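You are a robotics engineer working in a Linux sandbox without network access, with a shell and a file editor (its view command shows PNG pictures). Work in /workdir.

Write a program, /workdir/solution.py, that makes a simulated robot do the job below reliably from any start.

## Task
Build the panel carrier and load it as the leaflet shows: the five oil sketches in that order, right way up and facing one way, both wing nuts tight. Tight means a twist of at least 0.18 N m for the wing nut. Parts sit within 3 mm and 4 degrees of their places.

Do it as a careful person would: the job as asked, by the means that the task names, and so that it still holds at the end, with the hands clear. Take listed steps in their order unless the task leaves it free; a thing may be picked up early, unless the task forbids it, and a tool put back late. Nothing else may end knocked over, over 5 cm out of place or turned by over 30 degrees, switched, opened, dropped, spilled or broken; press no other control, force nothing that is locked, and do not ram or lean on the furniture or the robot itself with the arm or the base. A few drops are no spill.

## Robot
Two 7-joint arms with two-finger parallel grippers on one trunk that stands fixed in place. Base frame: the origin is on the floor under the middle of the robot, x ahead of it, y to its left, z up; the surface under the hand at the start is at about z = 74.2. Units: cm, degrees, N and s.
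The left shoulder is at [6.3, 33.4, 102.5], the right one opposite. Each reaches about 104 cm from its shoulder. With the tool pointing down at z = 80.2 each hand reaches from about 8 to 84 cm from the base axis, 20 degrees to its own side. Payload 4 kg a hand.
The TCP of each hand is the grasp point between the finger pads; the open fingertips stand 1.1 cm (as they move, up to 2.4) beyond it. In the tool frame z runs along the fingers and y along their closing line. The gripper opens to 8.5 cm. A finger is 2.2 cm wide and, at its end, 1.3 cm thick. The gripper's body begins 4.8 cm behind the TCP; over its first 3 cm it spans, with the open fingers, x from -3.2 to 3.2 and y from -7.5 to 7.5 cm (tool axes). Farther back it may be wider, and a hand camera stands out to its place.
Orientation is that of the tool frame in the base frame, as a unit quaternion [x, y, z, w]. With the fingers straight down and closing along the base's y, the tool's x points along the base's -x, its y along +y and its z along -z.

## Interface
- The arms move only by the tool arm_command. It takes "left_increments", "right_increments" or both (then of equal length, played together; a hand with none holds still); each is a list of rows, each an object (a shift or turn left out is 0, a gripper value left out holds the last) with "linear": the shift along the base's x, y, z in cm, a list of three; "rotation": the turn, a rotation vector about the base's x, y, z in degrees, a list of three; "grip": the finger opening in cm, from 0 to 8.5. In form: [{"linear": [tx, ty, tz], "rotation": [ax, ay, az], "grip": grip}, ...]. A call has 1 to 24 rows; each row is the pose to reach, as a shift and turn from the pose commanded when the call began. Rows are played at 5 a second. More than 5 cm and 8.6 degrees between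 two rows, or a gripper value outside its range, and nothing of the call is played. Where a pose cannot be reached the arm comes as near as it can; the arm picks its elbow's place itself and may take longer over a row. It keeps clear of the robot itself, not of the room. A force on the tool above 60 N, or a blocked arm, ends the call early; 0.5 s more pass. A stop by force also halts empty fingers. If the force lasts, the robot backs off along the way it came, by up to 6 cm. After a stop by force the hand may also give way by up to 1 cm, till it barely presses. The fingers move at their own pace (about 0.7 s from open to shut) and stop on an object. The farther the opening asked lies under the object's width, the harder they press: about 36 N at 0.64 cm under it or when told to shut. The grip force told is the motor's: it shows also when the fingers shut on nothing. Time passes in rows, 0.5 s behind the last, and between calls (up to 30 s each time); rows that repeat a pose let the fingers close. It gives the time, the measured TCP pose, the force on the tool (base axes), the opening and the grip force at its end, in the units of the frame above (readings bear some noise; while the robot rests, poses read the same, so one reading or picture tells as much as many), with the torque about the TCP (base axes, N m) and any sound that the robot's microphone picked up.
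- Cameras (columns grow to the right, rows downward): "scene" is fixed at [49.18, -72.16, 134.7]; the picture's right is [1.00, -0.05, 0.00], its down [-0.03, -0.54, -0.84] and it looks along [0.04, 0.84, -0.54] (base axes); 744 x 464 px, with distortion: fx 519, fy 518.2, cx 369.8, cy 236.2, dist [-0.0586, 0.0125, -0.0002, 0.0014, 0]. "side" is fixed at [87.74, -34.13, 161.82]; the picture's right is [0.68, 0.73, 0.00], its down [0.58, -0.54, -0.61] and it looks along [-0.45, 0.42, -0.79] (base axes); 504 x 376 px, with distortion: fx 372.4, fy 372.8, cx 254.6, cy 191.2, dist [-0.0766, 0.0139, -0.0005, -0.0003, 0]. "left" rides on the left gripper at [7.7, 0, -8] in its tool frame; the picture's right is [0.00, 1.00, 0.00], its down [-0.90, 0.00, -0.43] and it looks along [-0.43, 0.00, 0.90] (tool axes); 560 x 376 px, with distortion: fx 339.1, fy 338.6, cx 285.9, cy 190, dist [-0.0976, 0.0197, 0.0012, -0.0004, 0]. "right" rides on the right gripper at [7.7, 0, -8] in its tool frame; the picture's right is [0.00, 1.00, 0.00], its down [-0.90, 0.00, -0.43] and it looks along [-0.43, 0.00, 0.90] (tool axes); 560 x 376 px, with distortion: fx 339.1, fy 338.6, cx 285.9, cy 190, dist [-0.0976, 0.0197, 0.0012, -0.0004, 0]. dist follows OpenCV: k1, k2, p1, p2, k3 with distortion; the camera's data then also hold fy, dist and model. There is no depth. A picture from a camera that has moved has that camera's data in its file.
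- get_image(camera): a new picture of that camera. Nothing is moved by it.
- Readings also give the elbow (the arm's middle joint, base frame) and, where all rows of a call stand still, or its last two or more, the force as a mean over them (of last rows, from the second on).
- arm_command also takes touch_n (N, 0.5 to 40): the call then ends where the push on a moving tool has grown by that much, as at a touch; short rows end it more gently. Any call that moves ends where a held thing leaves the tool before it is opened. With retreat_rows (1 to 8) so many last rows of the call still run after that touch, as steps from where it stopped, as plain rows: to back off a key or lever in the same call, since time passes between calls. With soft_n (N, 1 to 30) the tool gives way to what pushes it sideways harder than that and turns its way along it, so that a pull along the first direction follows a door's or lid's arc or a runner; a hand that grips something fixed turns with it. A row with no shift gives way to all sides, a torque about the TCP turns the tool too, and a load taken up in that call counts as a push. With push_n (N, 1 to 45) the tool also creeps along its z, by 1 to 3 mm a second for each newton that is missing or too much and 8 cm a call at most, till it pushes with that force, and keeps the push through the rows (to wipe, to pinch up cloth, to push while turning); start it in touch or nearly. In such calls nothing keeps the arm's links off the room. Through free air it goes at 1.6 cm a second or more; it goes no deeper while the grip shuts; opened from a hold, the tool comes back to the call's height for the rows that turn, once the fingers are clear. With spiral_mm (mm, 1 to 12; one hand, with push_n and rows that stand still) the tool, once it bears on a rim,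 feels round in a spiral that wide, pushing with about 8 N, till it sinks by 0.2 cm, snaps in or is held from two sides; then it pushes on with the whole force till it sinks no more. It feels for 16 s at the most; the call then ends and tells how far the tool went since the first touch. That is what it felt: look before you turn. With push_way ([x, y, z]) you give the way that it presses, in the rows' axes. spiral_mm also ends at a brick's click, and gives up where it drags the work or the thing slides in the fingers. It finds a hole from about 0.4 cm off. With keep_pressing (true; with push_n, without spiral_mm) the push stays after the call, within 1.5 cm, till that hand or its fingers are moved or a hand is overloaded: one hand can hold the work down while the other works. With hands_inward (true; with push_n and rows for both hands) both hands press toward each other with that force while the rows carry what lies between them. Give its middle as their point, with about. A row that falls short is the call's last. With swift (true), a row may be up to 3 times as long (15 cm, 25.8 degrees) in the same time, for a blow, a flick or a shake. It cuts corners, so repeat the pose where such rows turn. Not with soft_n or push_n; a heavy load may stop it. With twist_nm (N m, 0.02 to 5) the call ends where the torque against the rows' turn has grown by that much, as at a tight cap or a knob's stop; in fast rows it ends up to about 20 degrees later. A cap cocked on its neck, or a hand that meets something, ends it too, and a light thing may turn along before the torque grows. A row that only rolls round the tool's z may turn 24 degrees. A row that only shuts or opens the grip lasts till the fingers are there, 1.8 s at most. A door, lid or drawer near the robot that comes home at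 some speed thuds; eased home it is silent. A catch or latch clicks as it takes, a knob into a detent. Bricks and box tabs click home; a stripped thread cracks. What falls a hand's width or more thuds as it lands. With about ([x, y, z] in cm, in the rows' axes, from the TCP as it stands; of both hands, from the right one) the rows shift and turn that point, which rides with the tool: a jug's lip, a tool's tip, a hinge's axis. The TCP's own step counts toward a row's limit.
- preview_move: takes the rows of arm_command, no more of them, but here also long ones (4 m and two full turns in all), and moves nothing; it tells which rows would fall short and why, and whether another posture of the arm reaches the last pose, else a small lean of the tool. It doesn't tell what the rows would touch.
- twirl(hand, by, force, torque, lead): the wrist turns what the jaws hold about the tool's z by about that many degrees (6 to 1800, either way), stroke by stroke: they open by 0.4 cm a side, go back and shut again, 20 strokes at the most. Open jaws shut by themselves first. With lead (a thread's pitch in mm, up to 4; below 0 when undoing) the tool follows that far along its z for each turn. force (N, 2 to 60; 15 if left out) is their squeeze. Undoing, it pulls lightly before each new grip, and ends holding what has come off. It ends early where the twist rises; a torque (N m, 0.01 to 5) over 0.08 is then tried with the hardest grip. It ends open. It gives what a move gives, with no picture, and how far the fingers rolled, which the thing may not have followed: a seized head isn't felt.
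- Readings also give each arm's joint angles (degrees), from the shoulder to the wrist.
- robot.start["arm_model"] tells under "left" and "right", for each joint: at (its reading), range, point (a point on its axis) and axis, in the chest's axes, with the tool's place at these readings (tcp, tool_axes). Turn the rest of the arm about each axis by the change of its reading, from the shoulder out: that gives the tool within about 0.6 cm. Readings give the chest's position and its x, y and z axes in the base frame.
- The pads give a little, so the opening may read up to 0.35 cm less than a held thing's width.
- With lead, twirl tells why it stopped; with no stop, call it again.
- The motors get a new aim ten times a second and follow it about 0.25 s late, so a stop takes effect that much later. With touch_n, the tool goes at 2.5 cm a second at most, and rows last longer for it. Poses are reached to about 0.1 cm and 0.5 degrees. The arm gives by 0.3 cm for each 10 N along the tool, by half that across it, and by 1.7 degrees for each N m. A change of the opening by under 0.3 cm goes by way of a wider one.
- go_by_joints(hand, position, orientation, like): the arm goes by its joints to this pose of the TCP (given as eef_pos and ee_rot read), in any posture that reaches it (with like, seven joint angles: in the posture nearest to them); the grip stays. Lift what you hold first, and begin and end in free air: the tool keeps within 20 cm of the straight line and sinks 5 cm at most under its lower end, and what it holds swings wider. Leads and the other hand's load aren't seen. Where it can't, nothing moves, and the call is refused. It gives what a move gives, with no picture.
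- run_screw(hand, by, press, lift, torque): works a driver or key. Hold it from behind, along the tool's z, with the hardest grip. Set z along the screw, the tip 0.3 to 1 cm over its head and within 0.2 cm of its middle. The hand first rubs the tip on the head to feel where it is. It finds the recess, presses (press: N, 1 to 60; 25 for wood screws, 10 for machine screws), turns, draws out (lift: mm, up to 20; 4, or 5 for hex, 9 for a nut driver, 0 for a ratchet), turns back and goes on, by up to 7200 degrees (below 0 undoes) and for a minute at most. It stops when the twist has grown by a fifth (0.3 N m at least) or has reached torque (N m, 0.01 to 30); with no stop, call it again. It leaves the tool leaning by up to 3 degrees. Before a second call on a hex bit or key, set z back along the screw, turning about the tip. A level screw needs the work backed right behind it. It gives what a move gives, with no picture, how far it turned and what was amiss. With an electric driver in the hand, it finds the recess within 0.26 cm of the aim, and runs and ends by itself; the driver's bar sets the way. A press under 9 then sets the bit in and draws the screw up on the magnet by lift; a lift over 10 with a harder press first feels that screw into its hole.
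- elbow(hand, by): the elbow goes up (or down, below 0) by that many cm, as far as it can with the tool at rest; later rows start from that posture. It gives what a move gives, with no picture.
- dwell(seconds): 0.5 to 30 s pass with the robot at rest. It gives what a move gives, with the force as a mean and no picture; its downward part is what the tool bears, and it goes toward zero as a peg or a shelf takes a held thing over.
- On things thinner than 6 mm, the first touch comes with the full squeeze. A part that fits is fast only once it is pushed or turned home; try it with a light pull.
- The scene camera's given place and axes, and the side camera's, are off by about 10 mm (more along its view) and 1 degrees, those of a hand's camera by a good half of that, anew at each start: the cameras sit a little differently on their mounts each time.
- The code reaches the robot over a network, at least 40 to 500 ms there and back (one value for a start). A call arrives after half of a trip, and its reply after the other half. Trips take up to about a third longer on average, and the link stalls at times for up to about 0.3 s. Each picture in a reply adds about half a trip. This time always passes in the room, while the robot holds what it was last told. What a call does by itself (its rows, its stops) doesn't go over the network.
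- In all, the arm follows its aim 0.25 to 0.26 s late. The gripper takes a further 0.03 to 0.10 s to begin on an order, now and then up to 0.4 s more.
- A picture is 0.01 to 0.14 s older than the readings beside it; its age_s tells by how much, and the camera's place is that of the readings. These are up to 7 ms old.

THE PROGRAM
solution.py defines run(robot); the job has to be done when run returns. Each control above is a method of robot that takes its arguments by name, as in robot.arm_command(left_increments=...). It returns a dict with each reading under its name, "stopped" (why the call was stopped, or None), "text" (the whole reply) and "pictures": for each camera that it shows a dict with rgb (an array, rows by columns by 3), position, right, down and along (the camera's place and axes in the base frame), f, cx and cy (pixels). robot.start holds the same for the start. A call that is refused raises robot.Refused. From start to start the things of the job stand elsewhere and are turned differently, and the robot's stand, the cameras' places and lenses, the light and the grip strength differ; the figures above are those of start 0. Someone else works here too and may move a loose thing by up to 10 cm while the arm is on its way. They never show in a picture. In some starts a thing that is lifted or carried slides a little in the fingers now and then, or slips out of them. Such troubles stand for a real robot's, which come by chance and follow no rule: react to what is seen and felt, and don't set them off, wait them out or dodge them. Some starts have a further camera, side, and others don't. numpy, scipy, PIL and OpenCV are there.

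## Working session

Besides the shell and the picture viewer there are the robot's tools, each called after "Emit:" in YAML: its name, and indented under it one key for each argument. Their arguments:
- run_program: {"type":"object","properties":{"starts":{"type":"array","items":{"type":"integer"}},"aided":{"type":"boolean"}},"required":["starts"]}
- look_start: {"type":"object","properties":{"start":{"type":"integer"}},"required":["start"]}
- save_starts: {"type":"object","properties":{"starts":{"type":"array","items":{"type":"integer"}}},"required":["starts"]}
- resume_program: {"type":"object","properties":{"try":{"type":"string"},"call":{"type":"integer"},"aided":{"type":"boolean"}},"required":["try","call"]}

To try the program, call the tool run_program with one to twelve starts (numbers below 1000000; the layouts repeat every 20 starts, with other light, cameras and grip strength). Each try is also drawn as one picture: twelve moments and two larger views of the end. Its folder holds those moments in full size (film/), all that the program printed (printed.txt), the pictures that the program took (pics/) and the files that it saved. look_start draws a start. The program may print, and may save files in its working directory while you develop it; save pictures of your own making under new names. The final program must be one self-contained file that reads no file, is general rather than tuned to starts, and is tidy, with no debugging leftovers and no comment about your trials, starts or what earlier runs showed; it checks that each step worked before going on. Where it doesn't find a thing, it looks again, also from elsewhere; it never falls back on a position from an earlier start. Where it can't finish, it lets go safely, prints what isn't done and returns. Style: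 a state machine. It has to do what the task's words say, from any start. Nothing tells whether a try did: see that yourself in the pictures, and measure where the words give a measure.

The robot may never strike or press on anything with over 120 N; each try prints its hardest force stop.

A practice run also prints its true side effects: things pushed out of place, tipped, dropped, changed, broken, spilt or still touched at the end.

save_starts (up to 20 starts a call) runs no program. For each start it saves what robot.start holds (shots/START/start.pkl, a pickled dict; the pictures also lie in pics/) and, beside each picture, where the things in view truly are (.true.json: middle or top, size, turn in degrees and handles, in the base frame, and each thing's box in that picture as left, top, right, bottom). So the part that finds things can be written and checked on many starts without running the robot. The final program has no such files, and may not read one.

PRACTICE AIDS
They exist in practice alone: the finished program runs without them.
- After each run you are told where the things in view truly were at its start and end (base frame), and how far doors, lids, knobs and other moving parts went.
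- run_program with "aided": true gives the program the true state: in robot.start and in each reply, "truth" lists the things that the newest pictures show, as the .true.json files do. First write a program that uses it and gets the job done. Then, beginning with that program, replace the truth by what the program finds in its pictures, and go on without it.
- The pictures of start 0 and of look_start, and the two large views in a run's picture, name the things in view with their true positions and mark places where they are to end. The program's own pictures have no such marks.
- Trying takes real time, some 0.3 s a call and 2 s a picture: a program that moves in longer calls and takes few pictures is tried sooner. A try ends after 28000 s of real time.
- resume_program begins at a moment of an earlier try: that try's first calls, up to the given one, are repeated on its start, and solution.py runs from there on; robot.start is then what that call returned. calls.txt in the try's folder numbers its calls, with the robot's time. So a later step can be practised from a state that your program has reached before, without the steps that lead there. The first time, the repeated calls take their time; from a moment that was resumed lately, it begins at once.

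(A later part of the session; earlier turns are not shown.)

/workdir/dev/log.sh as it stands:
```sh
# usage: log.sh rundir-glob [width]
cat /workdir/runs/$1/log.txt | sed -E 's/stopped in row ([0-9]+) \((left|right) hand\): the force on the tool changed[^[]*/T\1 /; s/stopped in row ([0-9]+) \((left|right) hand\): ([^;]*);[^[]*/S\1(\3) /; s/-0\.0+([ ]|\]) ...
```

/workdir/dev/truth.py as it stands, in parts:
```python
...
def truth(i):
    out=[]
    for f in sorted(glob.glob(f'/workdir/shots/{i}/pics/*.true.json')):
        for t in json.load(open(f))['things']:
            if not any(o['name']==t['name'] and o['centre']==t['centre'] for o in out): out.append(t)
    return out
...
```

Emit:
run_program:
  starts: [2,5,6,7,8,9,10,11,12,13,14,15]
  aided: true

```text
start 2: the program ran to its end; ended at 1304 s after 691 calls; force stops 0; side effects: none; picture: runs/022_start2/film.png
truly, at the start (base frame, cm): carrier base middle [39.4, -10.4, 81.3], turned -3.0 degrees; grooved end board middle [30.7, 4.6, 79.6], turned 117.0 degrees; grooved end board middle [31.0, 15.9, 79.6], turned -86.0 degrees; purple oil sketch middle [37.7, -32.6, 79.8], turned -74.0 degrees; blue oil sketch middle [48.5, -29.4, 79.8], turned -74.0 degrees; green oil sketch middle [32.4, -34.1, 79.8], turned -74.0 degrees; yellow oil sketch middle [53.9, -27.8, 79.8], turned -74.0 degrees; red oil sketch middle [43.1, -31.0, 79.8], turned -74.0 degrees; carrying handle middle [48.4, 27.2, 76.7], turned 52.0 degrees; wing nut middle [54.4, 12.1, 75.3], turned -4.0 degrees; wing nut middle [58.6, 2.1, 75.3], turned -65.0 degrees; slotted drying stand middle [43.1, -31.0, 75.4], turned -74.0 degrees; leaflet middle [73.6, 6.0, 87.5], turned -88.0 degrees
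truly, at the end (base frame, cm): carrier base middle [39.2, -10.4, 81.3], turned -3.0 degrees; grooved end board middle [31.0, -9.9, 80.9], turned 177.0 degrees; grooved end board middle [47.4, -10.8, 81.0], turned -4.0 degrees; purple oil sketch middle [39.4, -6.3, 81.0], turned -3.0 degrees; blue oil sketch middle [39.3, -8.4, 81.0], turned -3.0 degrees; green oil sketch middle [39.2, -10.4, 81.0], turned -3.0 degrees; yellow oil sketch middle [39.0, -12.3, 81.0], turned -3.0 degrees; red oil sketch middle [38.9, -14.3, 81.0], turned -3.0 degrees; carrying handle middle [39.3, -10.4, 88.9], turned -4.0 degrees; wing nut middle [38.1, -3.1, 75.3], turned 21.0 degrees; wing nut middle [30.6, -9.9, 88.7], turned 6.0 degrees; slotted drying stand middle [43.1, -31.0, 75.4], turned -74.0 degrees
insert: the blue did not go in
insert: the blue did not go in
carry: the blue slid in the fingers
carry: the red slid in the fingers
lift: the handle left the fingers
lift: the handle left the fingers
carry: the nut left the fingers
choose: no way was found to fit the nut
survey: a move was stopped: fell short
survey: a move was stopped: fell short
survey: a move was stopped: fell short
survey: a move was stopped: fell short
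survey: a move was stopped: fell short
survey: a move was stopped: fell short
survey: a move was stopped: fell short
survey: a move was stopped: fell short
Not done: nut not fitted

start 5: the program ran to its end; ended at 859 s after 441 calls; force stops 0; side effects: none; picture: runs/022_start5/film.png
truly, at the start (base frame, cm): carrier base middle [37.1, 2.2, 81.3], turned -61.0 degrees; grooved end board middle [31.2, 25.3, 79.6], turned 89.0 degrees; grooved end board middle [46.2, 23.9, 79.6], turned -97.0 degrees; purple oil sketch middle [47.6, -22.6, 79.8], turned -91.0 degrees; blue oil sketch middle [58.8, -22.8, 79.8], turned -91.0 degrees; green oil sketch middle [42.0, -22.5, 79.8], turned -91.0 degrees; yellow oil sketch middle [64.4, -23.0, 79.8], turned -91.0 degrees; red oil sketch middle [53.2, -22.7, 79.8], turned -91.0 degrees; carrying handle middle [61.1, 22.7, 76.7], turned -89.0 degrees; wing nut middle [56.1, 4.5, 75.3], turned 153.0 degrees; wing nut middle [56.2, -0.4, 75.3], turned 154.0 degrees; leaflet middle [75.6, 14.0, 87.5], turned -90.0 degrees; slotted drying stand middle [53.2, -22.7, 75.4], turned -91.0 degrees
truly, at the end (base frame, cm): carrier base middle [37.1, 2.2, 81.3], turned -61.0 degrees; grooved end board middle [33.3, 9.5, 81.0], turned 119.0 degrees; grooved end board middle [41.2, -5.0, 81.0], turned -61.0 degrees; purple oil sketch middle [40.7, 4.1, 81.0], turned -61.0 degrees; blue oil sketch middle [39.0, 3.2, 81.0], turned -61.0 degrees; green oil sketch middle [37.1, 2.3, 81.0], turned -61.0 degrees; yellow oil sketch middle [35.5, 1.3, 81.0], turned -61.0 degrees; red oil sketch middle [33.8, 0.3, 81.0], turned -61.0 degrees; carrying handle middle [63.9, 18.4, 76.7], turned -93.0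 degrees; wing nut middle [56.1, 4.5, 75.3], turned 153.0 degrees; wing nut middle [56.2, -0.4, 75.3], turned 154.0 degrees; leaflet middle [75.6, 14.0, 87.5], turned -91.0 degrees
seat: the board did not go home
carry: the blue slid in the fingers
carry: the red slid in the fingers
carry: the handle left the fingers
lift: the handle did not sit well in the fingers
lift: the handle did not sit well in the fingers
lift: the handle did not sit well in the fingers
lift: the handle did not sit well in the fingers
lift: the handle did not sit well in the fingers
lift: the handle did not sit well in the fingers
lift: the handle did not sit well in the fingers
lift: the handle left the fingers
Not done: handle not fitted, nut not fitted, nut not fitted
finish: the handle left the fingers

start 6: the program ran to its end; ended at 920 s after 382 calls; force stops 0; side effects: none; picture: runs/022_start6/film.png
truly, at the start (base frame, cm): carrier base middle [32.6, -14.5, 81.3], turned -96.0 degrees; grooved end board middle [33.8, 11.5, 79.6], turned 92.0 degrees; grooved end board middle [38.2, 22.1, 79.6], turned -84.0 degrees; purple oil sketch middle [34.9, -39.5, 79.8], turned -70.0 degrees; blue oil sketch middle [45.5, -35.8, 79.8], turned -70.0 degrees; green oil sketch middle [29.7, -41.4, 79.8], turned -70.0 degrees; yellow oil sketch middle [50.7, -33.9, 79.8], turned -70.0 degrees; red oil sketch middle [40.2, -37.6, 79.8], turned -70.0 degrees; carrying handle middle [60.3, 4.1, 76.7], turned -96.0 degrees; wing nut middle [48.3, -10.2, 75.3], turned 124.0 degrees; wing nut middle [53.3, -20.0, 75.3], turned -76.0 degrees; slotted drying stand middle [40.2, -37.6, 75.4], turned -70.0 degrees; leaflet middle [76.0, -7.2, 87.5], turned -92.0 degrees
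truly, at the end (base frame, cm): carrier base middle [32.5, -14.3, 81.3], turned -96.0 degrees; grooved end board middle [33.5, -6.2, 81.0], turned 84.0 degrees; grooved end board middle [31.6, -22.4, 81.0], turned -96.0 degrees; purple oil sketch middle [28.5, -13.9, 81.0], turned 83.0 degrees; blue oil sketch middle [45.7, -4.7, 76.0], turned -53.0 degrees; green oil sketch middle [29.7, -41.4, 79.8], turned -70.0 degrees; yellow oil sketch middle [50.7, -33.9, 79.8], turned -70.0 degrees; red oil sketch middle [40.2, -37.6, 79.8], turned -70.0 degrees; carrying handle middle [60.3, 4.1, 76.7], turned -96.0 degrees; wing nut middle [48.3, -10.2, 75.3], turned 124.0 degrees; wing nut middle [53.3, -20.0, 75.3], turned -76.0 degrees; slotted drying stand middle [40.2, -37.6, 75.4], turned -70.0 degrees
seat: the board did not go home
carry: the blue slid in the fingers
carry: the blue left the fingers
survey: not found: blue
survey: not found: blue
survey: not found: blue
survey: not found: blue
survey: not found: blue
survey: not found: blue
survey: not found: blue
Not done: handle not fitted, red not fitted, yellow not fitted, green not fitted, blue not fitted, nut not fitted, nut not fitted

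start 7: the program ran to its end; ended at 1145 s after 553 calls; force stops 0; side effects: none; picture: runs/022_start7/film.png
truly, at the start (base frame, cm): carrier base middle [43.2, -3.6, 81.3], turned 48.0 degrees; grooved end board middle [43.7, 17.6, 79.6], turned 52.0 degrees; grooved end board middle [35.7, 32.2, 79.6], turned -76.0 degrees; purple oil sketch middle [38.8, -31.9, 79.8], turned -77.0 degrees; blue oil sketch middle [49.7, -29.3, 79.8], turned -77.0 degrees; green oil sketch middle [33.3, -33.2, 79.8], turned -77.0 degrees; yellow oil sketch middle [55.1, -28.0, 79.8], turned -77.0 degrees; red oil sketch middle [44.2, -30.6, 79.8], turned -77.0 degrees; carrying handle middle [55.1, 27.8, 76.7], turned -88.0 degrees; wing nut middle [61.2, 11.7, 75.3], turned 67.0 degrees; wing nut middle [63.6, 4.1, 75.3], turned -116.0 degrees; slotted drying stand middle [44.2, -30.6, 75.4], turned -77.0 degrees; leaflet middle [81.0, -2.7, 87.5], turned -80.0 degrees
truly, at the end (base frame, cm): carrier base middle [43.1, -3.6, 81.3], turned 47.0 degrees; grooved end board middle [48.6, 2.5, 80.9], turned 47.0 degrees; grooved end board middle [37.5, -9.6, 80.9], turned -133.0 degrees; purple oil sketch middle [40.1, -0.9, 81.0], turned 47.0 degrees; blue oil sketch middle [41.7, -2.2, 81.0], turned 47.0 degrees; green oil sketch middle [43.1, -3.6, 81.0], turned 47.0 degrees; yellow oil sketch middle [44.6, -4.9, 81.0], turned 47.0 degrees; red oil sketch middle [46.0, -6.3, 81.0], turned 47.0 degrees; carrying handle middle [43.1, -3.6, 88.9], turned -133.0 degrees; wing nut middle [37.3, -10.0, 88.7], turned 10.0 degrees; wing nut middle [48.9, 2.7, 88.7], turned 32.0 degrees; slotted drying stand middle [44.2, -30.6, 75.4], turned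 -77.0 degrees
carry: the blue slid in the fingers
insert: the blue did not go in
carry: the green slid in the fingers
carry: the yellow slid in the fingers
pick: the nut is not where it was
The carrier is built and loaded, and both nuts are tight.

start 8: the program ran to its end; ended at 1366 s after 636 calls; force stops 0; side effects: none; picture: runs/022_start8/film.png
truly, at the start (base frame, cm): carrier base middle [48.1, -9.5, 81.3], turned -87.0 degrees; grooved end board middle [44.4, 10.6, 79.6], turned 88.0 degrees; grooved end board middle [44.8, 26.5, 79.6], turned -71.0 degrees; purple oil sketch middle [46.9, -31.7, 79.8], turned -78.0 degrees; blue oil sketch middle [57.8, -29.3, 79.8], turned -78.0 degrees; green oil sketch middle [41.4, -32.9, 79.8], turned -78.0 degrees; yellow oil sketch middle [63.3, -28.2, 79.8], turned -78.0 degrees; red oil sketch middle [52.4, -30.5, 79.8], turned -78.0 degrees; carrying handle middle [58.6, 8.4, 76.7], turned 89.0 degrees; wing nut middle [63.7, -0.1, 75.3], turned -137.0 degrees; wing nut middle [61.2, -11.0, 75.3], turned 117.0 degrees; slotted drying stand middle [52.4, -30.5, 75.4], turned -78.0 degrees
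truly, at the end (base frame, cm): carrier base middle [48.5, -8.8, 81.3], turned -83.0 degrees; grooved end board middle [47.4, -0.7, 80.9], turned 97.0 degrees; grooved end board middle [49.4, -17.0, 80.9], turned -83.0 degrees; purple oil sketch middle [44.4, -9.3, 81.0], turned 97.0 degrees; blue oil sketch middle [46.4, -9.1, 81.0], turned 97.0 degrees; green oil sketch middle [48.4, -8.9, 81.0], turned 97.0 degrees; yellow oil sketch middle [50.4, -8.5, 81.0], turned 97.0 degrees; red oil sketch middle [52.3, -8.3, 81.0], turned -83.0 degrees; carrying handle middle [48.4, -8.8, 88.9], turned 97.0 degrees; wing nut middle [47.4, -0.3, 88.7], turned -153.0 degrees; wing nut middle [49.5, -17.4, 88.7], turned -86.0 degrees
carry: the board left the fingers
lift: the purple left the fingers
carry: the purple slid in the fingers
carry: the blue slid in the fingers
carry: the blue slid in the fingers
carry: the green slid in the fingers
carry: the nut slid in the fingers
carry: the nut slid in the fingers
carry: the nut slid in the fingers
carry: the nut slid in the fingers
carry: the nut slid in the fingers
carry: the nut slid in the fingers
carry: the nut slid in the fingers
carry: the nut slid in the fingers
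straddle: the carrier is not where it was
The carrier is built and loaded, and both nuts are tight.

start 9: the program ran to its end; ended at 1191 s after 509 calls; force stops 0; side effects: none; picture: runs/022_start9/film.png
truly, at the start (base frame, cm): carrier base middle [44.8, -2.8, 81.3], turned -85.0 degrees; grooved end board middle [52.7, 23.2, 79.6], turned 83.0 degrees; grooved end board middle [41.1, 32.4, 79.6], turned -101.0 degrees; purple oil sketch middle [46.9, -29.3, 79.8], turned -91.0 degrees; blue oil sketch middle [58.1, -29.5, 79.8], turned -91.0 degrees; green oil sketch middle [41.3, -29.2, 79.8], turned -91.0 degrees; yellow oil sketch middle [63.7, -29.6, 79.8], turned -91.0 degrees; red oil sketch middle [52.5, -29.4, 79.8], turned -91.0 degrees; carrying handle middle [67.0, 17.3, 76.7], turned 92.0 degrees; wing nut middle [57.8, 5.0, 75.3], turned -108.0 degrees; wing nut middle [60.3, -2.1, 75.3], turned 50.0 degrees; slotted drying stand middle [52.5, -29.4, 75.4], turned -91.0 degrees
truly, at the end (base frame, cm): carrier base middle [44.8, -2.8, 81.3], turned -85.0 degrees; grooved end board middle [44.2, 5.4, 80.9], turned 95.0 degrees; grooved end board middle [45.4, -10.9, 80.9], turned -85.0 degrees; purple oil sketch middle [48.8, -2.4, 81.0], turned -85.0 degrees; blue oil sketch middle [46.8, -2.6, 81.0], turned -85.0 degrees; green oil sketch middle [44.8, -2.8, 81.0], turned -85.0 degrees; yellow oil sketch middle [42.8, -3.0, 81.0], turned -86.0 degrees; red oil sketch middle [40.8, -3.1, 81.0], turned -86.0 degrees; carrying handle middle [44.8, -2.7, 88.9], turned 95.0 degrees; wing nut middle [44.1, 5.8, 88.7], turned 34.0 degrees; wing nut middle [45.5, -11.4, 88.7], turned 84.0 degrees
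carry: the green slid in the fingers
carry: the green slid in the fingers
carry: the green slid in the fingers
carry: the green slid in the fingers
pick: the handle is not where it was
The carrier is built and loaded, and both nuts are tight.

start 10: the program ran to its end; ended at 1074 s after 508 calls; force stops 0; side effects: none; picture: runs/022_start10/film.png
truly, at the start (base frame, cm): carrier base middle [48.2, -17.0, 81.3], turned -42.0 degrees; grooved end board middle [44.2, 0.4, 79.6], turned 116.0 degrees; grooved end board middle [46.5, 14.5, 79.6], turned -82.0 degrees; purple oil sketch middle [46.6, -41.1, 79.8], turned -93.0 degrees; blue oil sketch middle [57.8, -41.6, 79.8], turned -93.0 degrees; green oil sketch middle [41.0, -40.8, 79.8], turned -93.0 degrees; yellow oil sketch middle [63.4, -41.8, 79.8], turned -93.0 degrees; red oil sketch middle [52.2, -41.3, 79.8], turned -93.0 degrees; carrying handle middle [62.2, 23.4, 76.7], turned -75.0 degrees; wing nut middle [59.7, 0.4, 75.3], turned -39.0 degrees; wing nut middle [63.6, -22.2, 75.3], turned 131.0 degrees; slotted drying stand middle [52.2, -41.3, 75.4], turned -93.0 degrees; leaflet middle [81.0, -1.9, 87.5], turned -83.0 degrees
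truly, at the end (base frame, cm): carrier base middle [47.5, -17.2, 81.3], turned -46.0 degrees; grooved end board middle [41.8, -11.2, 80.9], turned 134.0 degrees; grooved end board middle [53.2, -23.0, 80.9], turned -46.0 degrees; purple oil sketch middle [50.4, -14.4, 81.0], turned -46.0 degrees; blue oil sketch middle [49.0, -15.8, 81.0], turned -46.0 degrees; green oil sketch middle [47.5, -17.2, 81.0], turned -46.0 degrees; yellow oil sketch middle [46.2, -18.5, 81.0], turned -46.0 degrees; red oil sketch middle [44.6, -19.8, 81.0], turned -46.0 degrees; carrying handle middle [47.5, -17.1, 88.9], turned -46.0 degrees; wing nut middle [41.5, -11.0, 88.7], turned 9.0 degrees; wing nut middle [53.5, -23.3, 88.7], turned -98.0 degrees; slotted drying stand middle [52.2, -41.3, 75.4], turned -93.0 degrees
straddle: the carrier is not where it was
The carrier is built and loaded, and both nuts are tight.

start 11: the program ran to its end; ended at 980 s after 470 calls; force stops 0; side effects: none; picture: runs/022_start11/film.png
truly, at the start (base frame, cm): carrier base middle [51.4, -9.1, 81.3], turned -66.0 degrees; grooved end board middle [54.8, 16.9, 79.6], turned 80.0 degrees; grooved end board middle [47.1, 23.3, 79.6], turned -92.0 degrees; purple oil sketch middle [50.6, -30.6, 79.8], turned -90.0 degrees; blue oil sketch middle [61.8, -30.5, 79.8], turned -90.0 degrees; green oil sketch middle [45.0, -30.6, 79.8], turned -90.0 degrees; yellow oil sketch middle [67.4, -30.5, 79.8], turned -90.0 degrees; red oil sketch middle [56.2, -30.6, 79.8], turned -90.0 degrees; carrying handle middle [50.0, 30.6, 76.7], turned 11.0 degrees; wing nut middle [71.2, 3.3, 75.3], turned -7.0 degrees; wing nut middle [65.4, -5.5, 75.3], turned -63.0 degrees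; slotted drying stand middle [56.2, -30.6, 75.4], turned -90.0 degrees
truly, at the end (base frame, cm): carrier base middle [51.7, -9.0, 81.3], turned -66.0 degrees; grooved end board middle [48.4, -1.5, 80.9], turned 114.0 degrees; grooved end board middle [55.1, -16.5, 80.9], turned -66.0 degrees; purple oil sketch middle [55.3, -7.3, 81.0], turned -66.0 degrees; blue oil sketch middle [53.5, -8.1, 81.0], turned -66.0 degrees; green oil sketch middle [51.8, -8.9, 81.0], turned -66.0 degrees; yellow oil sketch middle [49.9, -9.8, 81.0], turned -66.0 degrees; red oil sketch middle [48.1, -10.5, 81.0], turned -66.0 degrees; carrying handle middle [51.7, -9.0, 88.9], turned -66.0 degrees; wing nut middle [55.2, -16.9, 88.7], turned -98.0 degrees; wing nut middle [48.2, -1.2, 88.7], turned 98.0 degrees
The carrier is built and loaded, and both nuts are tight.

start 12: the program ran to its end; ended at 904 s after 458 calls; force stops 0; side effects: none; picture: runs/022_start12/film.png
truly, at the start (base frame, cm): carrier base middle [32.1, -5.1, 81.3], turned -178.0 degrees; grooved end board middle [29.9, 10.7, 79.6], turned 66.0 degrees; grooved end board middle [27.1, 25.9, 79.6], turned -62.0 degrees; purple oil sketch middle [39.2, -36.5, 79.8], turned -74.0 degrees; blue oil sketch middle [50.0, -33.5, 79.8], turned -74.0 degrees; green oil sketch middle [33.8, -38.0, 79.8], turned -74.0 degrees; yellow oil sketch middle [55.4, -32.0, 79.8], turned -74.0 degrees; red oil sketch middle [44.6, -35.0, 79.8], turned -74.0 degrees; carrying handle middle [42.7, 15.4, 76.7], turned -92.0 degrees; wing nut middle [49.7, 4.7, 75.3], turned 134.0 degrees; wing nut middle [34.3, -18.5, 75.3], turned 82.0 degrees; leaflet middle [67.9, 13.9, 87.5], turned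 -99.0 degrees; slotted drying stand middle [44.6, -35.0, 75.4], turned -74.0 degrees
truly, at the end (base frame, cm): carrier base middle [32.1, -5.0, 81.3], turned -179.0 degrees; grooved end board middle [23.9, -5.1, 80.9], turned -179.0 degrees; grooved end board middle [40.3, -4.8, 80.9], turned 1.0 degrees; purple oil sketch middle [32.1, -0.9, 81.0], turned 1.0 degrees; blue oil sketch middle [32.1, -3.0, 81.0], turned 1.0 degrees; green oil sketch middle [32.2, -4.9, 81.0], turned 1.0 degrees; yellow oil sketch middle [32.2, -7.0, 81.0], turned 1.0 degrees; red oil sketch middle [32.1, -8.9, 81.0], turned 1.0 degrees; carrying handle middle [32.0, -5.0, 88.9], turned 1.0 degrees; wing nut middle [40.7, -4.8, 88.7], turned -162.0 degrees; wing nut middle [23.5, -5.2, 88.7], turned 176.0 degrees; slotted drying stand middle [44.5, -35.0, 75.4], turned -74.0 degrees
The carrier is built and loaded, and both nuts are tight.

start 13: the program ran to its end; ended at 1289 s after 587 calls; force stops 0; side effects: none; picture: runs/022_start13/film.png
truly, at the start (base frame, cm): carrier base middle [36.2, 5.3, 81.3], turned -167.0 degrees; grooved end board middle [39.7, 18.9, 79.6], turned 92.0 degrees; grooved end board middle [33.9, 42.9, 79.6], turned -67.0 degrees; purple oil sketch middle [38.6, -17.2, 79.8], turned -110.0 degrees; blue oil sketch middle [49.1, -21.1, 79.8], turned -110.0 degrees; green oil sketch middle [33.4, -15.3, 79.8], turned -110.0 degrees; yellow oil sketch middle [54.4, -23.1, 79.8], turned -110.0 degrees; red oil sketch middle [43.9, -19.2, 79.8], turned -110.0 degrees; carrying handle middle [47.4, 37.9, 76.7], turned 98.0 degrees; wing nut middle [51.8, 0.9, 75.3], turned 26.0 degrees; wing nut middle [58.2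, 0.6, 75.3], turned 143.0 degrees; slotted drying stand middle [43.9, -19.2, 75.4], turned -110.0 degrees; leaflet middle [74.7, 8.0, 87.5], turned -85.0 degrees
truly, at the end (base frame, cm): carrier base middle [35.9, 5.1, 81.3], turned -169.0 degrees; grooved end board middle [44.0, 6.6, 80.9], turned 11.0 degrees; grooved end board middle [27.9, 3.5, 80.9], turned -169.0 degrees; purple oil sketch middle [36.6, 1.1, 81.0], turned -169.0 degrees; blue oil sketch middle [36.4, 3.1, 81.0], turned -169.0 degrees; green oil sketch middle [36.0, 5.0, 81.0], turned -169.0 degrees; yellow oil sketch middle [35.5, 7.0, 81.0], turned -169.0 degrees; red oil sketch middle [35.1, 8.9, 81.0], turned -169.0 degrees; carrying handle middle [35.8, 5.1, 88.9], turned -169.0 degrees; wing nut middle [27.5, 3.5, 88.7], turned -169.0 degrees; wing nut middle [44.4, 6.8, 88.7], turned -148.0 degrees
insert: the blue did not go in
insert: the blue did not go in
straddle: the carrier is not where it was
The carrier is built and loaded, and both nuts are tight.

start 14: the program ran to its end; ended at 1122 s after 482 calls; force stops 0; side effects: none; picture: runs/022_start14/film.png
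truly, at the start (base frame, cm): carrier base middle [32.5, -2.0, 81.3], turned 91.0 degrees; grooved end board middle [25.6, 14.0, 79.6], turned 93.0 degrees; grooved end board middle [41.9, 14.3, 79.6], turned -112.0 degrees; purple oil sketch middle [30.2, -30.6, 79.8], turned -81.0 degrees; blue oil sketch middle [41.3, -28.8, 79.8], turned -81.0 degrees; green oil sketch middle [24.7, -31.5, 79.8], turned -81.0 degrees; yellow oil sketch middle [46.8, -27.9, 79.8], turned -81.0 degrees; red oil sketch middle [35.7, -29.7, 79.8], turned -81.0 degrees; carrying handle middle [51.4, 18.0, 76.7], turned 94.0 degrees; wing nut middle [44.7, 3.2, 75.3], turned -65.0 degrees; wing nut middle [51.7, -2.4, 75.3], turned -169.0 degrees; slotted drying stand middle [35.7, -29.7, 75.4], turned -81.0 degrees; leaflet middle [69.8, -7.2, 87.5], turned -103.0 degrees
truly, at the end (base frame, cm): carrier base middle [31.8, -2.3, 81.3], turned 89.0 degrees; grooved end board middle [32.0, 5.9, 80.9], turned 90.0 degrees; grooved end board middle [31.8, -10.5, 80.9], turned -91.0 degrees; purple oil sketch middle [35.9, -2.4, 81.0], turned -91.0 degrees; blue oil sketch middle [33.9, -2.4, 81.0], turned -91.0 degrees; green oil sketch middle [31.8, -2.2, 81.0], turned -91.0 degrees; yellow oil sketch middle [29.8, -2.2, 81.0], turned -91.0 degrees; red oil sketch middle [27.8, -2.3, 81.0], turned -91.0 degrees; carrying handle middle [31.8, -2.2, 88.9], turned 89.0 degrees; wing nut middle [31.9, 6.3, 88.7], turned 1.0 degrees; wing nut middle [31.7, -10.9, 88.7], turned -76.0 degrees; slotted drying stand middle [35.7, -29.7, 75.4], turned -81.0 degrees
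straddle: the carrier is not where it was
The carrier is built and loaded, and both nuts are tight.

start 15: the program ran to its end; ended at 996 s after 486 calls; force stops 0; side effects: none; picture: runs/022_start15/film.png
truly, at the start (base frame, cm): carrier base middle [46.5, -4.1, 81.3], turned 88.0 degrees; grooved end board middle [43.1, 11.2, 79.6], turned 82.0 degrees; grooved end board middle [54.5, 19.7, 79.6], turned -68.0 degrees; purple oil sketch middle [54.5, -34.8, 79.8], turned -106.0 degrees; blue oil sketch middle [65.3, -38.0, 79.8], turned -106.0 degrees; green oil sketch middle [49.1, -33.3, 79.8], turned -106.0 degrees; yellow oil sketch middle [70.6, -39.5, 79.8], turned -106.0 degrees; red oil sketch middle [59.9, -36.4, 79.8], turned -106.0 degrees; carrying handle middle [68.2, 11.7, 76.7], turned 90.0 degrees; wing nut middle [67.6, -21.2, 75.3], turned -147.0 degrees; wing nut middle [58.1, -22.7, 75.3], turned -118.0 degrees; slotted drying stand middle [59.9, -36.4, 75.4], turned -106.0 degrees
truly, at the end (base frame, cm): carrier base middle [47.0, -4.6, 81.3], turned 78.0 degrees; grooved end board middle [48.8, 3.4, 80.9], turned 78.0 degrees; grooved end board middle [45.3, -12.6, 80.9], turned -102.0 degrees; purple oil sketch middle [50.9, -5.5, 81.0], turned -102.0 degrees; blue oil sketch middle [48.9, -5.1, 81.0], turned -102.0 degrees; green oil sketch middle [47.1, -4.7, 81.0], turned -102.0 degrees; yellow oil sketch middle [45.1, -4.2, 81.0], turned -102.0 degrees; red oil sketch middle [43.1, -3.9, 81.0], turned -102.0 degrees; carrying handle middle [47.0, -4.5, 88.9], turned -102.0 degrees; wing nut middle [45.2, -13.0, 88.7], turned -112.0 degrees; wing nut middle [48.8, 3.8, 88.7], turned -89.0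 degrees
straddle: the carrier is not where it was
The carrier is built and loaded, and both nuts are tight.
```

```bash
cd /workdir; for s in 2 5 6 8; do echo "-- $s"; sh dev/log.sh 022_start$s 220 | grep -E -B2 'LOST' | cut -c1-200 | head -24; done
```

```text
-- 2
333 p72 gripped 2.97 24.00 [0.11 -0.04 -0.08 | 0 -0.2 -0.2]
333 p72 == lift t=604 real=1315
334 p72 LOST [48.37 27.06 82.10 | 0 -0.1 52.0] 0.96 None
--
353 p78 gripped 3.00 24.00 [-0.04 -0.06 0.08 | -0.2 0 0.1]
353 p78 == lift t=643 real=1362
354 p78 LOST [48.39 27.20 82.22 | -0.1 -0.1 51.7] 0.98 None
--
415 p91 held [-0.01 0.08 0 | 0 0.0 0] 0.80 0.52
415 p91 == carry t=752 real=1493
417 p91 LOST [28.58 -11.40 94.87 | 0.2 -0.5 -144.5] 0 S12(the held thing left the tool) 
-- 5
257 p69 held [0.01 0.02 0 | 0 -0.8 0.1] 0.44 0.23
257 p69 == carry t=501 real=1135
258 p69 LOST [61.28 22.82 92.42 | 0.6 -0.8 90.4] 0 None
--
439 p124 gripped 0.96 41.40 [-0.01 0.05 0.01 | 0 0.1 0]
439 p124 == lift t=855 real=1527
440 p124 LOST [63.87 18.42 77.77 | 0 0 86.4] 0 S9(the held thing left the tool) 
--
440 p124 == give_up t=857 real=1529
440 p124 == finish t=857 real=1529
441 p124 LOST [63.88 18.45 92.42 | 0 0 86.4] 0 None
-- 6
162 p42 held [0.03 0.02 -0.01 | 0 -0.2 0] 0.91 0.81
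162 p42 == carry t=346 real=921
163 p42 LOST [38.85 -8.13 94.60 | -0.2 -3.3 38.7] 0 S7(the held thing left the tool) 
-- 8
41 p17 held [0.02 -0.09 0.01 | 0.1 -0.1 0.1] 0.61 0.55
41 p17 == carry t=121 real=619
43 p17 LOST [43.71 2.22 92.36 | 0.3 -0.2 125.3] 0.01 S8(the held thing left the tool) 
--
116 p35 gripped 0.39 40.30 [-0.09 -0.04 -0.08 | 0.1 -0.1 0.3]
116 p35 == lift t=277 real=824
117 p35 LOST [46.85 -31.70 79.36 | 0.1 0.2 -78.0] 0.01 S11(the held thing left the tool) 
```

```bash
cd /workdir; cat > dev/tr.py <<'E'
import sys, json
tag,name=sys.argv[1:3]; a,b=(int(x) for x in sys.argv[3:5])
for l in open(f'/workdir/runs/{tag}/truth.jsonl'):
    n,p,T=json.loads(l)
    if a<=n<=b: print(n,f'p{p}',[(t['centre'],t.get('yaw'),t.get('tilt')) for t in T if name in t['name']])
E
head -c 700 runs/022_start2/truth.jsonl; echo; python dev/tr.py 022_start2 handle 325 375;  python dev/tr.py 022_start5 handle 250 300; python dev/tr.py 022_start8 board 39 56;python dev/tr.py 022_start6 blue 160 175; python dev/tr.py 022_start2 nut 415 428; sed -n '333,336p;417,418p' runs/022_start2/calls.txt | cut -c1-250
```

```text
[3, 1, [{"name": "carrier base", "centre": [39.4, -10.4, 81.3], "size": [21.6, 11.6, 14.1], "yaw": -3.0, "tilt": 0, "foot_top_z": [74.2, 88.3]}, {"name": "grooved end board", "centre": [30.7, 4.6, 79.6], "size": [2.4, 11.2, 10.9], "yaw": 117.0, "tilt": 0, "foot_top_z": [74.2, 85.1]}, {"name": "grooved end board", "centre": [31.0, 15.9, 79.6], "size": [2.4, 11.2, 10.9], "yaw": -86.0, "tilt": 0, "foot_top_z": [74.2, 85.1]}, {"name": "purple oil sketch", "centre": [37.7, -32.6, 79.8], "size": [15.0, 0.4, 10.0], "yaw": -74.0, "tilt": 0, "foot_top_z": [74.8, 84.8]}, {"name": "blue oil sketch", "centre": [48.5, -29.4, 79.8], "size": [15.0, 0.4, 10.0], "yaw": -74.0, "tilt":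 0, "foot_top_z": [74.8, 
328 p71 [([48.4, 27.2, 76.7], 52.0, 0)]
330 p72 [([48.4, 27.2, 76.7], 52.0, 0)]
338 p73 [([48.4, 27.1, 76.7], 52.0, 0)]
340 p74 [([48.4, 27.1, 76.7], 52.0, 0)]
342 p75 [([48.4, 27.1, 76.7], 52.0, 0)]
344 p76 [([48.4, 27.1, 76.7], 52.0, 0)]
348 p77 [([48.4, 27.1, 76.7], 52.0, 0)]
350 p78 [([48.4, 27.1, 76.7], 52.0, 0)]
358 p79 [([48.2, 27.2, 76.7], 51.0, 0)]
360 p80 [([48.2, 27.2, 76.7], 51.0, 0)]
362 p81 [([48.2, 27.2, 76.7], 51.0, 0)]
364 p82 [([48.2, 27.2, 76.7], 51.0, 0)]
368 p83 [([48.2, 27.2, 76.7], 51.0, 0)]
370 p84 [([48.2, 27.2, 76.7], 51.0, 0)]
375 p85 [([48.2, 27.2, 84.7], 51.0, 0)]
250 p67 [([61.1, 22.7, 76.7], -89.0, 0)]
252 p68 [([61.1, 22.7, 76.7], -89.0, 0)]
257 p69 [([61.2, 22.8, 84.8], -89.0, 0)]
261 p70 [([63.8, 18.3, 76.7], -91.0, 0)]
263 p71 [([63.8, 18.3, 76.7], -91.0, 0)]
265 p72 [([63.8, 18.3, 76.7], -91.0, 0)]
267 p73 [([63.8, 18.3, 76.7], -91.0, 0)]
271 p74 [([63.8, 18.3, 76.7], -91.0, 0)]
273 p75 [([63.8, 18.3, 76.7], -91.0, 0)]
278 p76 [([63.9, 18.3, 84.8], -92.0, 1)]
284 p77 [([64.0, 18.1, 76.7], -92.0, 0)]
286 p78 [([64.0, 18.1, 76.7], -92.0, 0)]
288 p79 [([64.0, 18.1, 76.7], -92.0, 0)]
290 p80 [([64.0, 18.1, 76.7], -92.0, 0)]
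294 p81 [([64.0, 18.1, 76.7], -92.0, 0)]
296 p82 [([64.0, 18.1, 76.7], -92.0, 0)]
41 p17 [([44.4, 10.7, 87.6], 88.0, 0), ([44.8, 26.5, 79.6], -71.0, 0)]
46 p18 [([42.6, 6.9, 79.6], 64.0, 0), ([44.8, 26.5, 79.6], -71.0, 0)]
48 p19 [([42.6, 6.9, 79.6], 64.0, 0), ([44.8, 26.5, 79.6], -71.0, 0)]
50 p20 [([42.6, 6.9, 79.6], 64.0, 0), ([44.8, 26.5, 79.6], -71.0, 0)]
52 p21 [([42.6, 6.9, 79.6], 64.0, 0), ([44.8, 26.5, 79.6], -71.0, 0)]
55 p22 [([42.6, 6.9, 79.6], 64.0, 0), ([44.8, 26.5, 79.6], -71.0, 0)]
160 p41 [([42.9, 0.2, 102.0], 1.0, 4)]
162 p42 [([42.9, 0.2, 102.0], 1.0, 4)]
166 p43 [([45.7, -4.7, 76.0], -53.0, 82)]
168 p44 [([45.7, -4.7, 76.0], -53.0, 82)]
170 p45 [([45.7, -4.7, 76.0], -53.0, 82)]
172 p46 [([45.7, -4.7, 76.0], -53.0, 82)]
174 p47 [([45.7, -4.7, 76.0], -53.0, 82)]
415 p91 [([54.4, 11.9, 83.3], -4.0, 1), ([58.6, 2.1, 75.3], -65.0, 0)]
420 p92 [([38.1, -3.1, 75.3], 21.0, 0), ([58.6, 2.1, 75.3], -65.0, 0)]
422 p93 [([38.1, -3.1, 75.3], 21.0, 0), ([58.6, 2.1, 75.3], -65.0, 0)]
424 p94 [([38.1, -3.1, 75.3], 21.0, 0), ([58.6, 2.1, 75.3], -65.0, 0)]
426 p95 [([38.1, -3.1, 75.3], 21.0, 0), ([58.6, 2.1, 75.3], -65.0, 0)]
333 603.6 s arm_command
334 607.9 s arm_command
335 609.3 s arm_command
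336 610.6 s arm_command
417 756.5 s arm_command
418 758.0 s arm_command
```

```bash
cd /workdir; sh dev/log.sh 022_start5 200 | sed -n '/transfer handle/,$p' | head -48
```

```text
244 p66 transfer handle left [61.15 22.68 74.17 | 0 0 90.5] [0.00 0 12.06 | 0 0.0 180.0] [-1.70 0 2.51 | 0 180.0 0] 0.12
244 p66 == pick t=472 real=1108
250 p67 loose handle [0.03 0.02 -0.03 | 0 0 0] 0.83 0.67
252 p68 loose handle [0.04 0.02 0 | 0 0 0] 0.65 0.23
252 p68 loose handle [-0.03 -0.01 -0.01 | 0 0.0 0] 0.72 0.47
255 p68 gripped 3.00 40.70 [-0.08 -0.18 0.07 | 0.3 0.1 0.1]
255 p68 == lift t=497 real=1129
257 p69 held [0.01 0.02 0 | 0 -0.8 0.1] 0.44 0.23
257 p69 == carry t=501 real=1135
258 p69 LOST [61.28 22.82 92.42 | 0.6 -0.8 90.4] 0 None
258 p69 SETBACK carry the handle left the fingers
258 p69 == recover t=503 real=1136
259 p69 == search t=504 real=1137
267 p73 search handle [63.85 18.37 74.13 | 0 0 88.6] unseen
267 p73 == choose t=515 real=1151
267 p73 transfer handle left [63.85 18.37 74.13 | 0 0 88.6] [60.38 19.31 74.14 | 0 0.0 90.0] [0 0 5.41 | 0 180.0 0] 10.93
267 p73 == pick t=515 real=1155
271 p74 loose handle [0.05 0.02 0 | 0 0 -0.1] 0.88 0.71
273 p75 loose handle [0 0.04 0 | 0 0.0 -0.1] 0.66 0.22
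273 p75 loose handle [0.00 -0.02 0 | 0 0 0.1] 0.75 0.54
276 p75 gripped 0.94 40.70 [-0.13 -0.06 0.05 | 0.1 -0.1 0.3]
276 p75 == lift t=536 real=1173
278 p76 held [-0.11 0.05 0 | 0 0.1 0] 0.44 0.08
280 p76 lower T12 [-1.12 -3.75 -0.05 | -0.2 0 -1.7] [-0.5 -0.3  1.2] [-0.11  0.01  0.  ]
280 p76 SETBACK lift the handle did not sit well in the fingers
280 p76 == recover t=546 real=1185
282 p76 == search t=548 real=1187
290 p80 search handle [64.12 18.16 74.13 | 0 0 88.4] unseen
290 p80 == choose t=560 real=1202
290 p80 transfer handle left [64.12 18.16 74.13 | 0 0 88.4] [60.38 19.31 74.14 | 0 0.0 90.0] [0 0 5.41 | 0 180.0 0] 17.86
290 p80 == pick t=560 real=1206
294 p81 loose handle [0.03 0.02 0.01 | 0 0 -0.1] 0.88 0.71
296 p82 loose handle [-0.01 0.01 0 | 0 0 -0.1] 0.65 0.21
296 p82 loose handle [0.01 0 0 | 0 0 0.1] 0.79 0.53
299 p82 gripped 0.95 41.30 [-0.01 0.04 -0.06 | 0.2 -0.1 0.2]
299 p82 == lift t=580 real=1222
301 p83 held [-0.08 0.01 -0.02 | 0 -0.7 0] 0.44 0.05
303 p83 lower T12 [-1.26 -3.70 -0.06 | -0.4 0.2 -2.1] [-0.4  0.3  0.3] [0.09 0.   0.02]
303 p83 SETBACK lift the handle did not sit well in the fingers
303 p83 == recover t=590 real=1233
305 p83 == search t=593 real=1235
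313 p87 search handle [64.07 18.00 74.13 | 0 0 87.9] unseen
313 p87 == choose t=604 real=1251
313 p87 transfer handle left [64.07 18.00 74.13 | 0 0 87.9] [60.38 19.31 74.14 | 0 0.0 90.0] [0 0 5.41 | 0 180.0 0] 16.93
313 p87 == pick t=604 real=1256
317 p88 loose handle [0.04 0.03 0.01 | 0 0 -0.1] 0.86 0.69
319 p89 loose handle [-0.08 0.03 0 | 0 0 0] 0.69 0.21
319 p89 loose handle [0.07 -0.02 0 | 0 0 0] 0.76 0.51
```

```bash
cd /workdir; for s in 2 5 6 7 8 9 13; do echo "-- $s"; sh dev/log.sh 022_start$s 220 | grep -E -B1 -A1 'side view|SETBACK' | grep -E 'still|side view|SETBACK .*(slid|go in|home)| held' | sed -E 's/ p[0-9]+ / /; s/SETBACK [a-z]+ the//' | cut -c1-130 | head -34; done
```

```text
-- 2
157  blue did not go in
163 side view [0.30 0 -0.34 | 0 -2.5 0] 0.80 1.00
164 held [0.13 0.04 -0.02 | 0 -0.5 -0.1] 0.81 0.78
202  blue did not go in
208 side view [-0.36 0 0.03 | 0 2.2 0] 0.77 0.75
209 held [0.14 0.01 -0.02 | 0 -0.8 -0.1] 0.77 0.67
211 still 0.66 0.04 free [0.27 -0.02 -0.10 | 0 -1.6 0] 0.86 0.76 0.31
211  blue slid in the fingers
215 side view [0.48 0 -0.66 | 0 -3.2 0] 0.75 1.00
216 held [0.04 0.01 -0.02 | 0 -0.5 -0.1] 0.83 0.72
302 still 0.43 0 free [0.82 -0.02 -0.25 | 0 -5.0 0] 0.80 0.77 0.95
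302  red slid in the fingers
306 side view [0.78 0 -1.07 | 0 -5.4 0] 0.68 1.00
307 held [-0.03 0.02 -0.01 | 0 -0.2 0] 0.89 0.71
417 LOST [28.58 -11.40 94.87 | 0.2 -0.5 -144.5] 0 S12(the held thing left the tool) 
-- 5
63  board did not go home
70 side view [0.07 0.01 -2.28 | 0 -0.1 0] 0.63 0.72
71 held [0.06 0 -0.05 | 0 -0.3 0] 0.89 0.93
143 still 0.62 0.04 free [-0.30 0.01 -0.22 | 0 2.1 0] 0.85 0.61 0.50
143  blue slid in the fingers
148 side view [-0.42 0 -0.48 | 0 2.1 0] 1.00 1.00
149 held [0.11 -0.01 -0.02 | 0 0.2 0] 0.85 0.67
225 still 0.58 0 free [-0.32 0.01 -0.23 | 0 2.2 0] 0.88 0.57 0.52
225  red slid in the fingers
229 side view [-0.41 0 -0.48 | 0 2.1 0] 0.98 1.00
230 held [0.10 0 -0.02 | 0 0.2 0] 0.87 0.69
440 LOST [63.87 18.42 77.77 | 0 0 86.4] 0 S9(the held thing left the tool) 
-- 6
70  board did not go home
77 side view [-0.02 -0.02 -0.76 | 0 0.5 0] 0.71 0.54
78 held [-0.01 0.03 -0.03 | 0 0 0] 0.64 0.81
156 still 0.69 0.07 free [0.22 0 -0.08 | 0 -1.4 0] 0.78 0.55 0.26
156  blue slid in the fingers
161 side view [0.54 0 -0.85 | 0 -4.0 0] 0.81 1.00
162 held [0.03 0.02 -0.01 | 0 -0.2 0] 0.91 0.81
163 LOST [38.85 -8.13 94.60 | -0.2 -3.3 38.7] 0 S7(the held thing left the tool) 
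-- 7
123 still 0.79 0.23 free [0.48 -0.01 -0.07 | 0 -2.2 0] 0.92 0.66 0.38
123  blue slid in the fingers
129 side view [0.52 0 -0.29 | 0 -2.6 0] 0.69 0.86
130 held [-0.09 0.03 0.01 | 0 0.1 0] 0.94 0.89
166  blue did not go in
172 side view [0.27 0 -0.23 | 0 -1.6 0] 0.66 0.81
173 held [-0.05 0.01 0 | 0 0 0] 0.95 0.89
201 still 0.38 0.12 free [0.19 -0.07 -0.05 | 0 -0.2 0] 0.77 0.56 0.19
201  green slid in the fingers
207 side view [0.10 0 0.01 | 0 0.5 0] 0.59 0.50
208 held [-0.08 -0.01 0 | 0 0 0] 0.89 0.68
246 still 0.68 0.01 free [0.18 -0.02 -0.05 | 0 -0.5 0] 0.86 0.36 0.14
246  yellow slid in the fingers
250 side view [0.62 0 -0.67 | 0 -3.3 0] 0.67 0.95
251 held [-0.05 0 0 | 0 -0.1 -0.1] 0.99 1.00
-- 8
43 LOST [43.71 2.22 92.36 | 0.3 -0.2 125.3] 0.01 S8(the held thing left the tool) 
117 LOST [46.85 -31.70 79.36 | 0.1 0.2 -78.0] 0.01 S11(the held thing left the tool) 
141 still 0.72 0.04 free [0.37 0 -0.08 | 0 -2.1 0] 0.81 0.45 0.38
141  purple slid in the fingers
145 side view [0.49 0 -0.48 | 0 -2.3 0] 0.66 0.51
146 held [-0.17 0.01 0 | 0 0 0] 0.76 0.63
180 still 0.79 0.11 free [0.21 0 -0.04 | 0 -1.2 0] 0.85 0.51 0.21
180  blue slid in the fingers
184 side view [0.30 0 -0.42 | 0 -1.0 0] 0.70 0.59
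185 held [-0.16 0.01 0 | 0 -0.2 0] 0.82 0.77
187 still 0.68 0 free [0.31 0 -0.12 | 0 -2.1 0] 0.81 0.22 0.40
187  blue slid in the fingers
191 side view [0.77 0 -0.95 | 0 -4.3 0] 0.64 0.66
192 held [-0.14 0 0 | 0 -0.2 0] 0.86 0.79
220 still 0.51 0 free [0.64 0 -0.14 | 0 -3.8 0] 0.80 0.40 0.66
220  green slid in the fingers
224 side view [0.65 0 -0.99 | 0 -4.2 0] 0.64 0.77
225 held [0.02 0 -0.01 | 0 -0.5 0] 0.77 0.69
361 still 0.27 0.10 free [-0.05 0 0.13 | 0 -1.8 0] 0.26 0.13 0.19
361  nut slid in the fingers
365 side view [-0.11 0 -0.07 | 0 -0.7 0] 0.66 0.79
366 held [0.14 0 0 | 0 0 0] 0.63 0.42
368 still 0.24 0.07 free [-0.01 0 0.12 | 0 -1.7 0] 0.20 0.13 0.17
368  nut slid in the fingers
372 side view [-0.15 0 0 | 0 0.5 0] 0.56 0.70
373 held [0.15 0 0 | 0 0 0] 0.61 0.38
375 still 0.23 0.05 free [-0.01 0 0.12 | 0 -2.2 0] 0.27 0.18 0.19
375  nut slid in the fingers
379 side view [-0.16 0 0.01 | 0 -0.4 0] 0.67 0.77
380 held [0.15 0 0 | 0 0 0] 0.57 0.35
382 still 0.24 0.07 free [0.01 0 0.15 | 0 -0.9 0] 0.29 0.18 0.18
382  nut slid in the fingers
386 side view [-0.13 0 -0.06 | 0 0.4 0] 0.69 0.84
387 held [0.16 0 0 | 0 0 0] 0.58 0.35
-- 9
144 still 0.68 0.02 free [-0.08 0 -0.03 | 0 1.1 0] 0.71 0.20 0.18
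144  green slid in the fingers
150 side view [-0.05 0 -0.05 | 0 -0.3 0] 0.82 0.78
151 held [0.08 -0.05 0 | 0 -0.1 -0.1] 0.82 0.70
156 still 0.46 0.06 free [-0.10 0.03 -0.04 | 0 1.5 0] 0.69 0.12 0.23
156  green slid in the fingers
162 side view [0.01 0 0 | 0 -0.3 0] 0.84 0.88
163 held [0.05 0.04 -0.01 | 0 0.2 0] 0.88 0.68
168 still 0.73 0.12 free [-0.16 0 -0.03 | 0 0.8 0] 0.72 0.26 0.16
168  green slid in the fingers
174 side view [-0.12 0 0.04 | 0 0 0] 0.82 0.75
175 held [0.10 0 0 | 0 0 0.0] 0.86 0.65
180 still 0.73 0.12 free [-0.15 0 -0.04 | 0 1.3 0] 0.73 0.25 0.22
180  green slid in the fingers
186 side view [-0.07 0 0.00 | 0 -0.1 0] 0.87 0.92
187 held [0.07 0 0 | 0 0.1 0] 0.90 0.70
-- 13
153  blue did not go in
159 side view [0.43 0 0.13 | 0 -3.0 0] 0.97 0.91
160 held [-0.02 0 0 | 0 0.1 0] 0.95 0.84
201  blue did not go in
207 side view [0.53 0 0.13 | 0 -3.4 0] 0.96 0.85
208 held [-0.07 0 0 | 0 0.2 0] 0.94 0.78
```

```bash
cd /workdir; sh dev/log.sh 022_start13 170 | sed -n '/transfer blue/,/transfer green/p' | grep -v align | sed -E 's/ p[0-9]+ / /' | head -62
```

```text
102 transfer blue right [49.22 -21.10 74.80 | 0.3 -0.4 -110.2] [0.00 2.00 1.70 | 0 0.0 0] [-1.50 0 10.38 | 0 180.0 0] 0.03
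102 == pick t=253 real=807
105 loose blue [0.03 -0.08 -0.02 | -0.5 0 0.0] 0.99 0.95
107 loose blue [-0.03 0.03 0.01 | 0.2 0 0] 0.96 0.87
107 loose blue [0.01 0 -0.01 | 0 0 0] 0.96 0.90
110 gripped 0.38 17.20 [-0.03 -0.06 0.03 | -0.3 0.2 -0.3]
110 == lift t=269 real=823
112 held [-0.08 0 -0.01 | 0 0.3 0] 0.94 0.72
112 == carry t=273 real=830
115 still 0.89 0.72 free [0.02 0 0.00 | 0 -0.1 0] 0.91 0.76 0.02
115 carrier [-0.05 0.01 -0.01 | 0 0 0] 0.87 0.80
118 still 0.84 0.58 free [0.07 0 0.02 | 0 -0.4 0] 0.92 0.80 0.07
118 carrier [0.01 -0.01 0 | 0 0.0 0] 0.85 0.79
118 == insert t=283 real=844
122 lower T5 [0.05 0.08 10.27 | -0.1 -0.2 0] [-0.6 -0.4  0.1] [ 0.03 -0.04  0.02]
125 lower T6 [0 -0.11 10.17 | -0.4 -0.1 0] [ 0.1  0.1 -0.9] [0.01 0.01 0.04]
128 lower T7 [0.00 0 10.14 | -0.4 -0.1 0] [-0.3  0.1 -1. ] [0.   0.01 0.  ]
131 lower T7 [0.13 -0.12 10.07 | -0.3 -0.1 0.3] [ 0.2  0.1 -1.1] [-0.07  0.04 -0.02]
133 lower T8 [0.10 -0.04 10.02 | 0.2 -0.4 0] [0.5 0.3 0.2] [-0.01  0.    0.03]
136 lower T7 [-0.17 0 10.03 | -0.3 -0.2 0] [0.2 0.7 0.6] [0.   0.07 0.03]
139 lower T7 [-0.03 -0.04 10.02 | -0.3 -0.2 0.9] [-0.3  0.3 -0.3] [0.   0.05 0.02]
142 lower T7 [0.02 -0.07 9.99 | -0.1 -0.3 -0.9] [0.1 0.4 0.3] [-0.01  0.03 -0.01]
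144 lower T7 [0.15 0.16 10.00 | 0.2 0 0] [ 0.2  0.4 -0.3] [0.01 0.03 0.01]
147 lower T3 [-0.12 -0.16 10.60 | -0.4 0.1 -0.1] [-0.2 -1.   0.4] [-0.05 -0.05 -0.05]
150 lower T7 [-0.16 0.21 10.02 | 0.1 0 0.1] [-0.6 -0.1  0.8] [0.01 0.07 0.  ]
153 lower T7 [0.20 -0.08 9.95 | -0.1 -0.2 0] [ 0.4  0.6 -0.4] [-0.01  0.02 -0.01]
153 SETBACK insert the blue did not go in
153 == recover t=337 real=922
155 == inspect t=340 real=926
159 side view [0.43 0 0.13 | 0 -3.0 0] 0.97 0.91
160 held [-0.02 0 0 | 0 0.1 0] 0.95 0.84
160 == carry t=350 real=939
162 still 0.91 0.75 free [-0.02 0 0 | 0 0.2 0] 0.89 0.67 0.02
162 carrier [0.03 0.05 -0.03 | 0 0 -0.3] 0.89 0.85
165 still 0.87 0.67 free [0.04 0 -0.01 | 0 -0.2 0] 0.91 0.72 0.04
165 carrier [0.00 -0.01 0 | 0 0 0] 0.87 0.86
165 == insert t=359 real=951
169 lower T4 [-0.06 0.04 10.37 | 0 0 -0.1] [0.9 0.6 0.2] [ 0.02  0.07 -0.03]
172 lower T4 [0.07 0.05 10.28 | 0.6 0 0.3] [-0.3  0.5 -0.8] [ 0.01  0.   -0.01]
175 lower T5 [-0.02 0.07 10.23 | -0.1 -0.2 -0.1] [0.5 0.6 0.6] [-0.01  0.   -0.02]
178 lower T5 [-0.07 -0.05 10.20 | 0 0.1 -0.1] [ 0.  -0.4 -0.5] [-0.03 -0.02  0.03]
181 lower T5 [0.05 0.02 10.16 | 0 0.1 -0.1] [-0.2  1.1  0.2] [-0.02  0.05 -0.02]
184 lower T6 [-0.01 0.08 10.07 | 0.2 -0.6 -0.1] [0.1 0.9 0.6] [-0.02  0.07  0.01]
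187 lower T6 [-0.01 -0.01 10.08 | 0.1 -0.2 0.7] [ 0.8 -0.6 -0.1] [-0.02  0.02 -0.01]
190 lower T7 [0.18 -0.01 10.05 | 0.1 -0.2 -0.6] [-0.1 -0.8  1.1] [-0.04  0.04  0.02]
193 lower T8 [0.05 0.10 10.03 | -0.2 -0.1 0.2] [-0.4 -0.4  0.1] [ 0.    0.02 -0.03]
195 lower T8 [-0.07 -0.12 9.95 | -0.3 -0.2 -0.2] [-0.5  0.2 -0.3] [0.   0.04 0.  ]
198 lower T7 [-0.18 0.15 9.96 | 0.4 0.1 0.3] [-0.2 -0.6 -1. ] [-0.01  0.04  0.01]
201 lower T8 [0.19 -0.23 9.97 | -0.3 -0.2 -0.1] [-0.6 -0.5  0.7] [ 0.01  0.07 -0.02]
201 SETBACK insert the blue did not go in
201 == recover t=414 real=1031
203 == inspect t=416 real=1035
207 side view [0.53 0 0.13 | 0 -3.4 0] 0.96 0.85
208 held [-0.07 0 0 | 0 0.2 0] 0.94 0.78
208 == carry t=426 real=1050
210 still 0.91 0.82 free [0 0.01 0.02 | 0 0 0] 0.89 0.82 0.02
210 carrier [-0.04 -0.03 0 | 0 0 0] 0.86 0.82
213 still 0.81 0.64 free [0.05 0 0.02 | 0 -0.3 0] 0.90 0.65 0.06
213 carrier [0.01 0.02 0 | 0 0 0] 0.85 0.80
213 == insert t=434 real=1063
216 lower None [-0.09 0.03 9.52 | -0.2 0 0] [ 0.3  1.  -0.3] [ 0.03 -0.01 -0.01]
216 == seat t=441 real=1069
```

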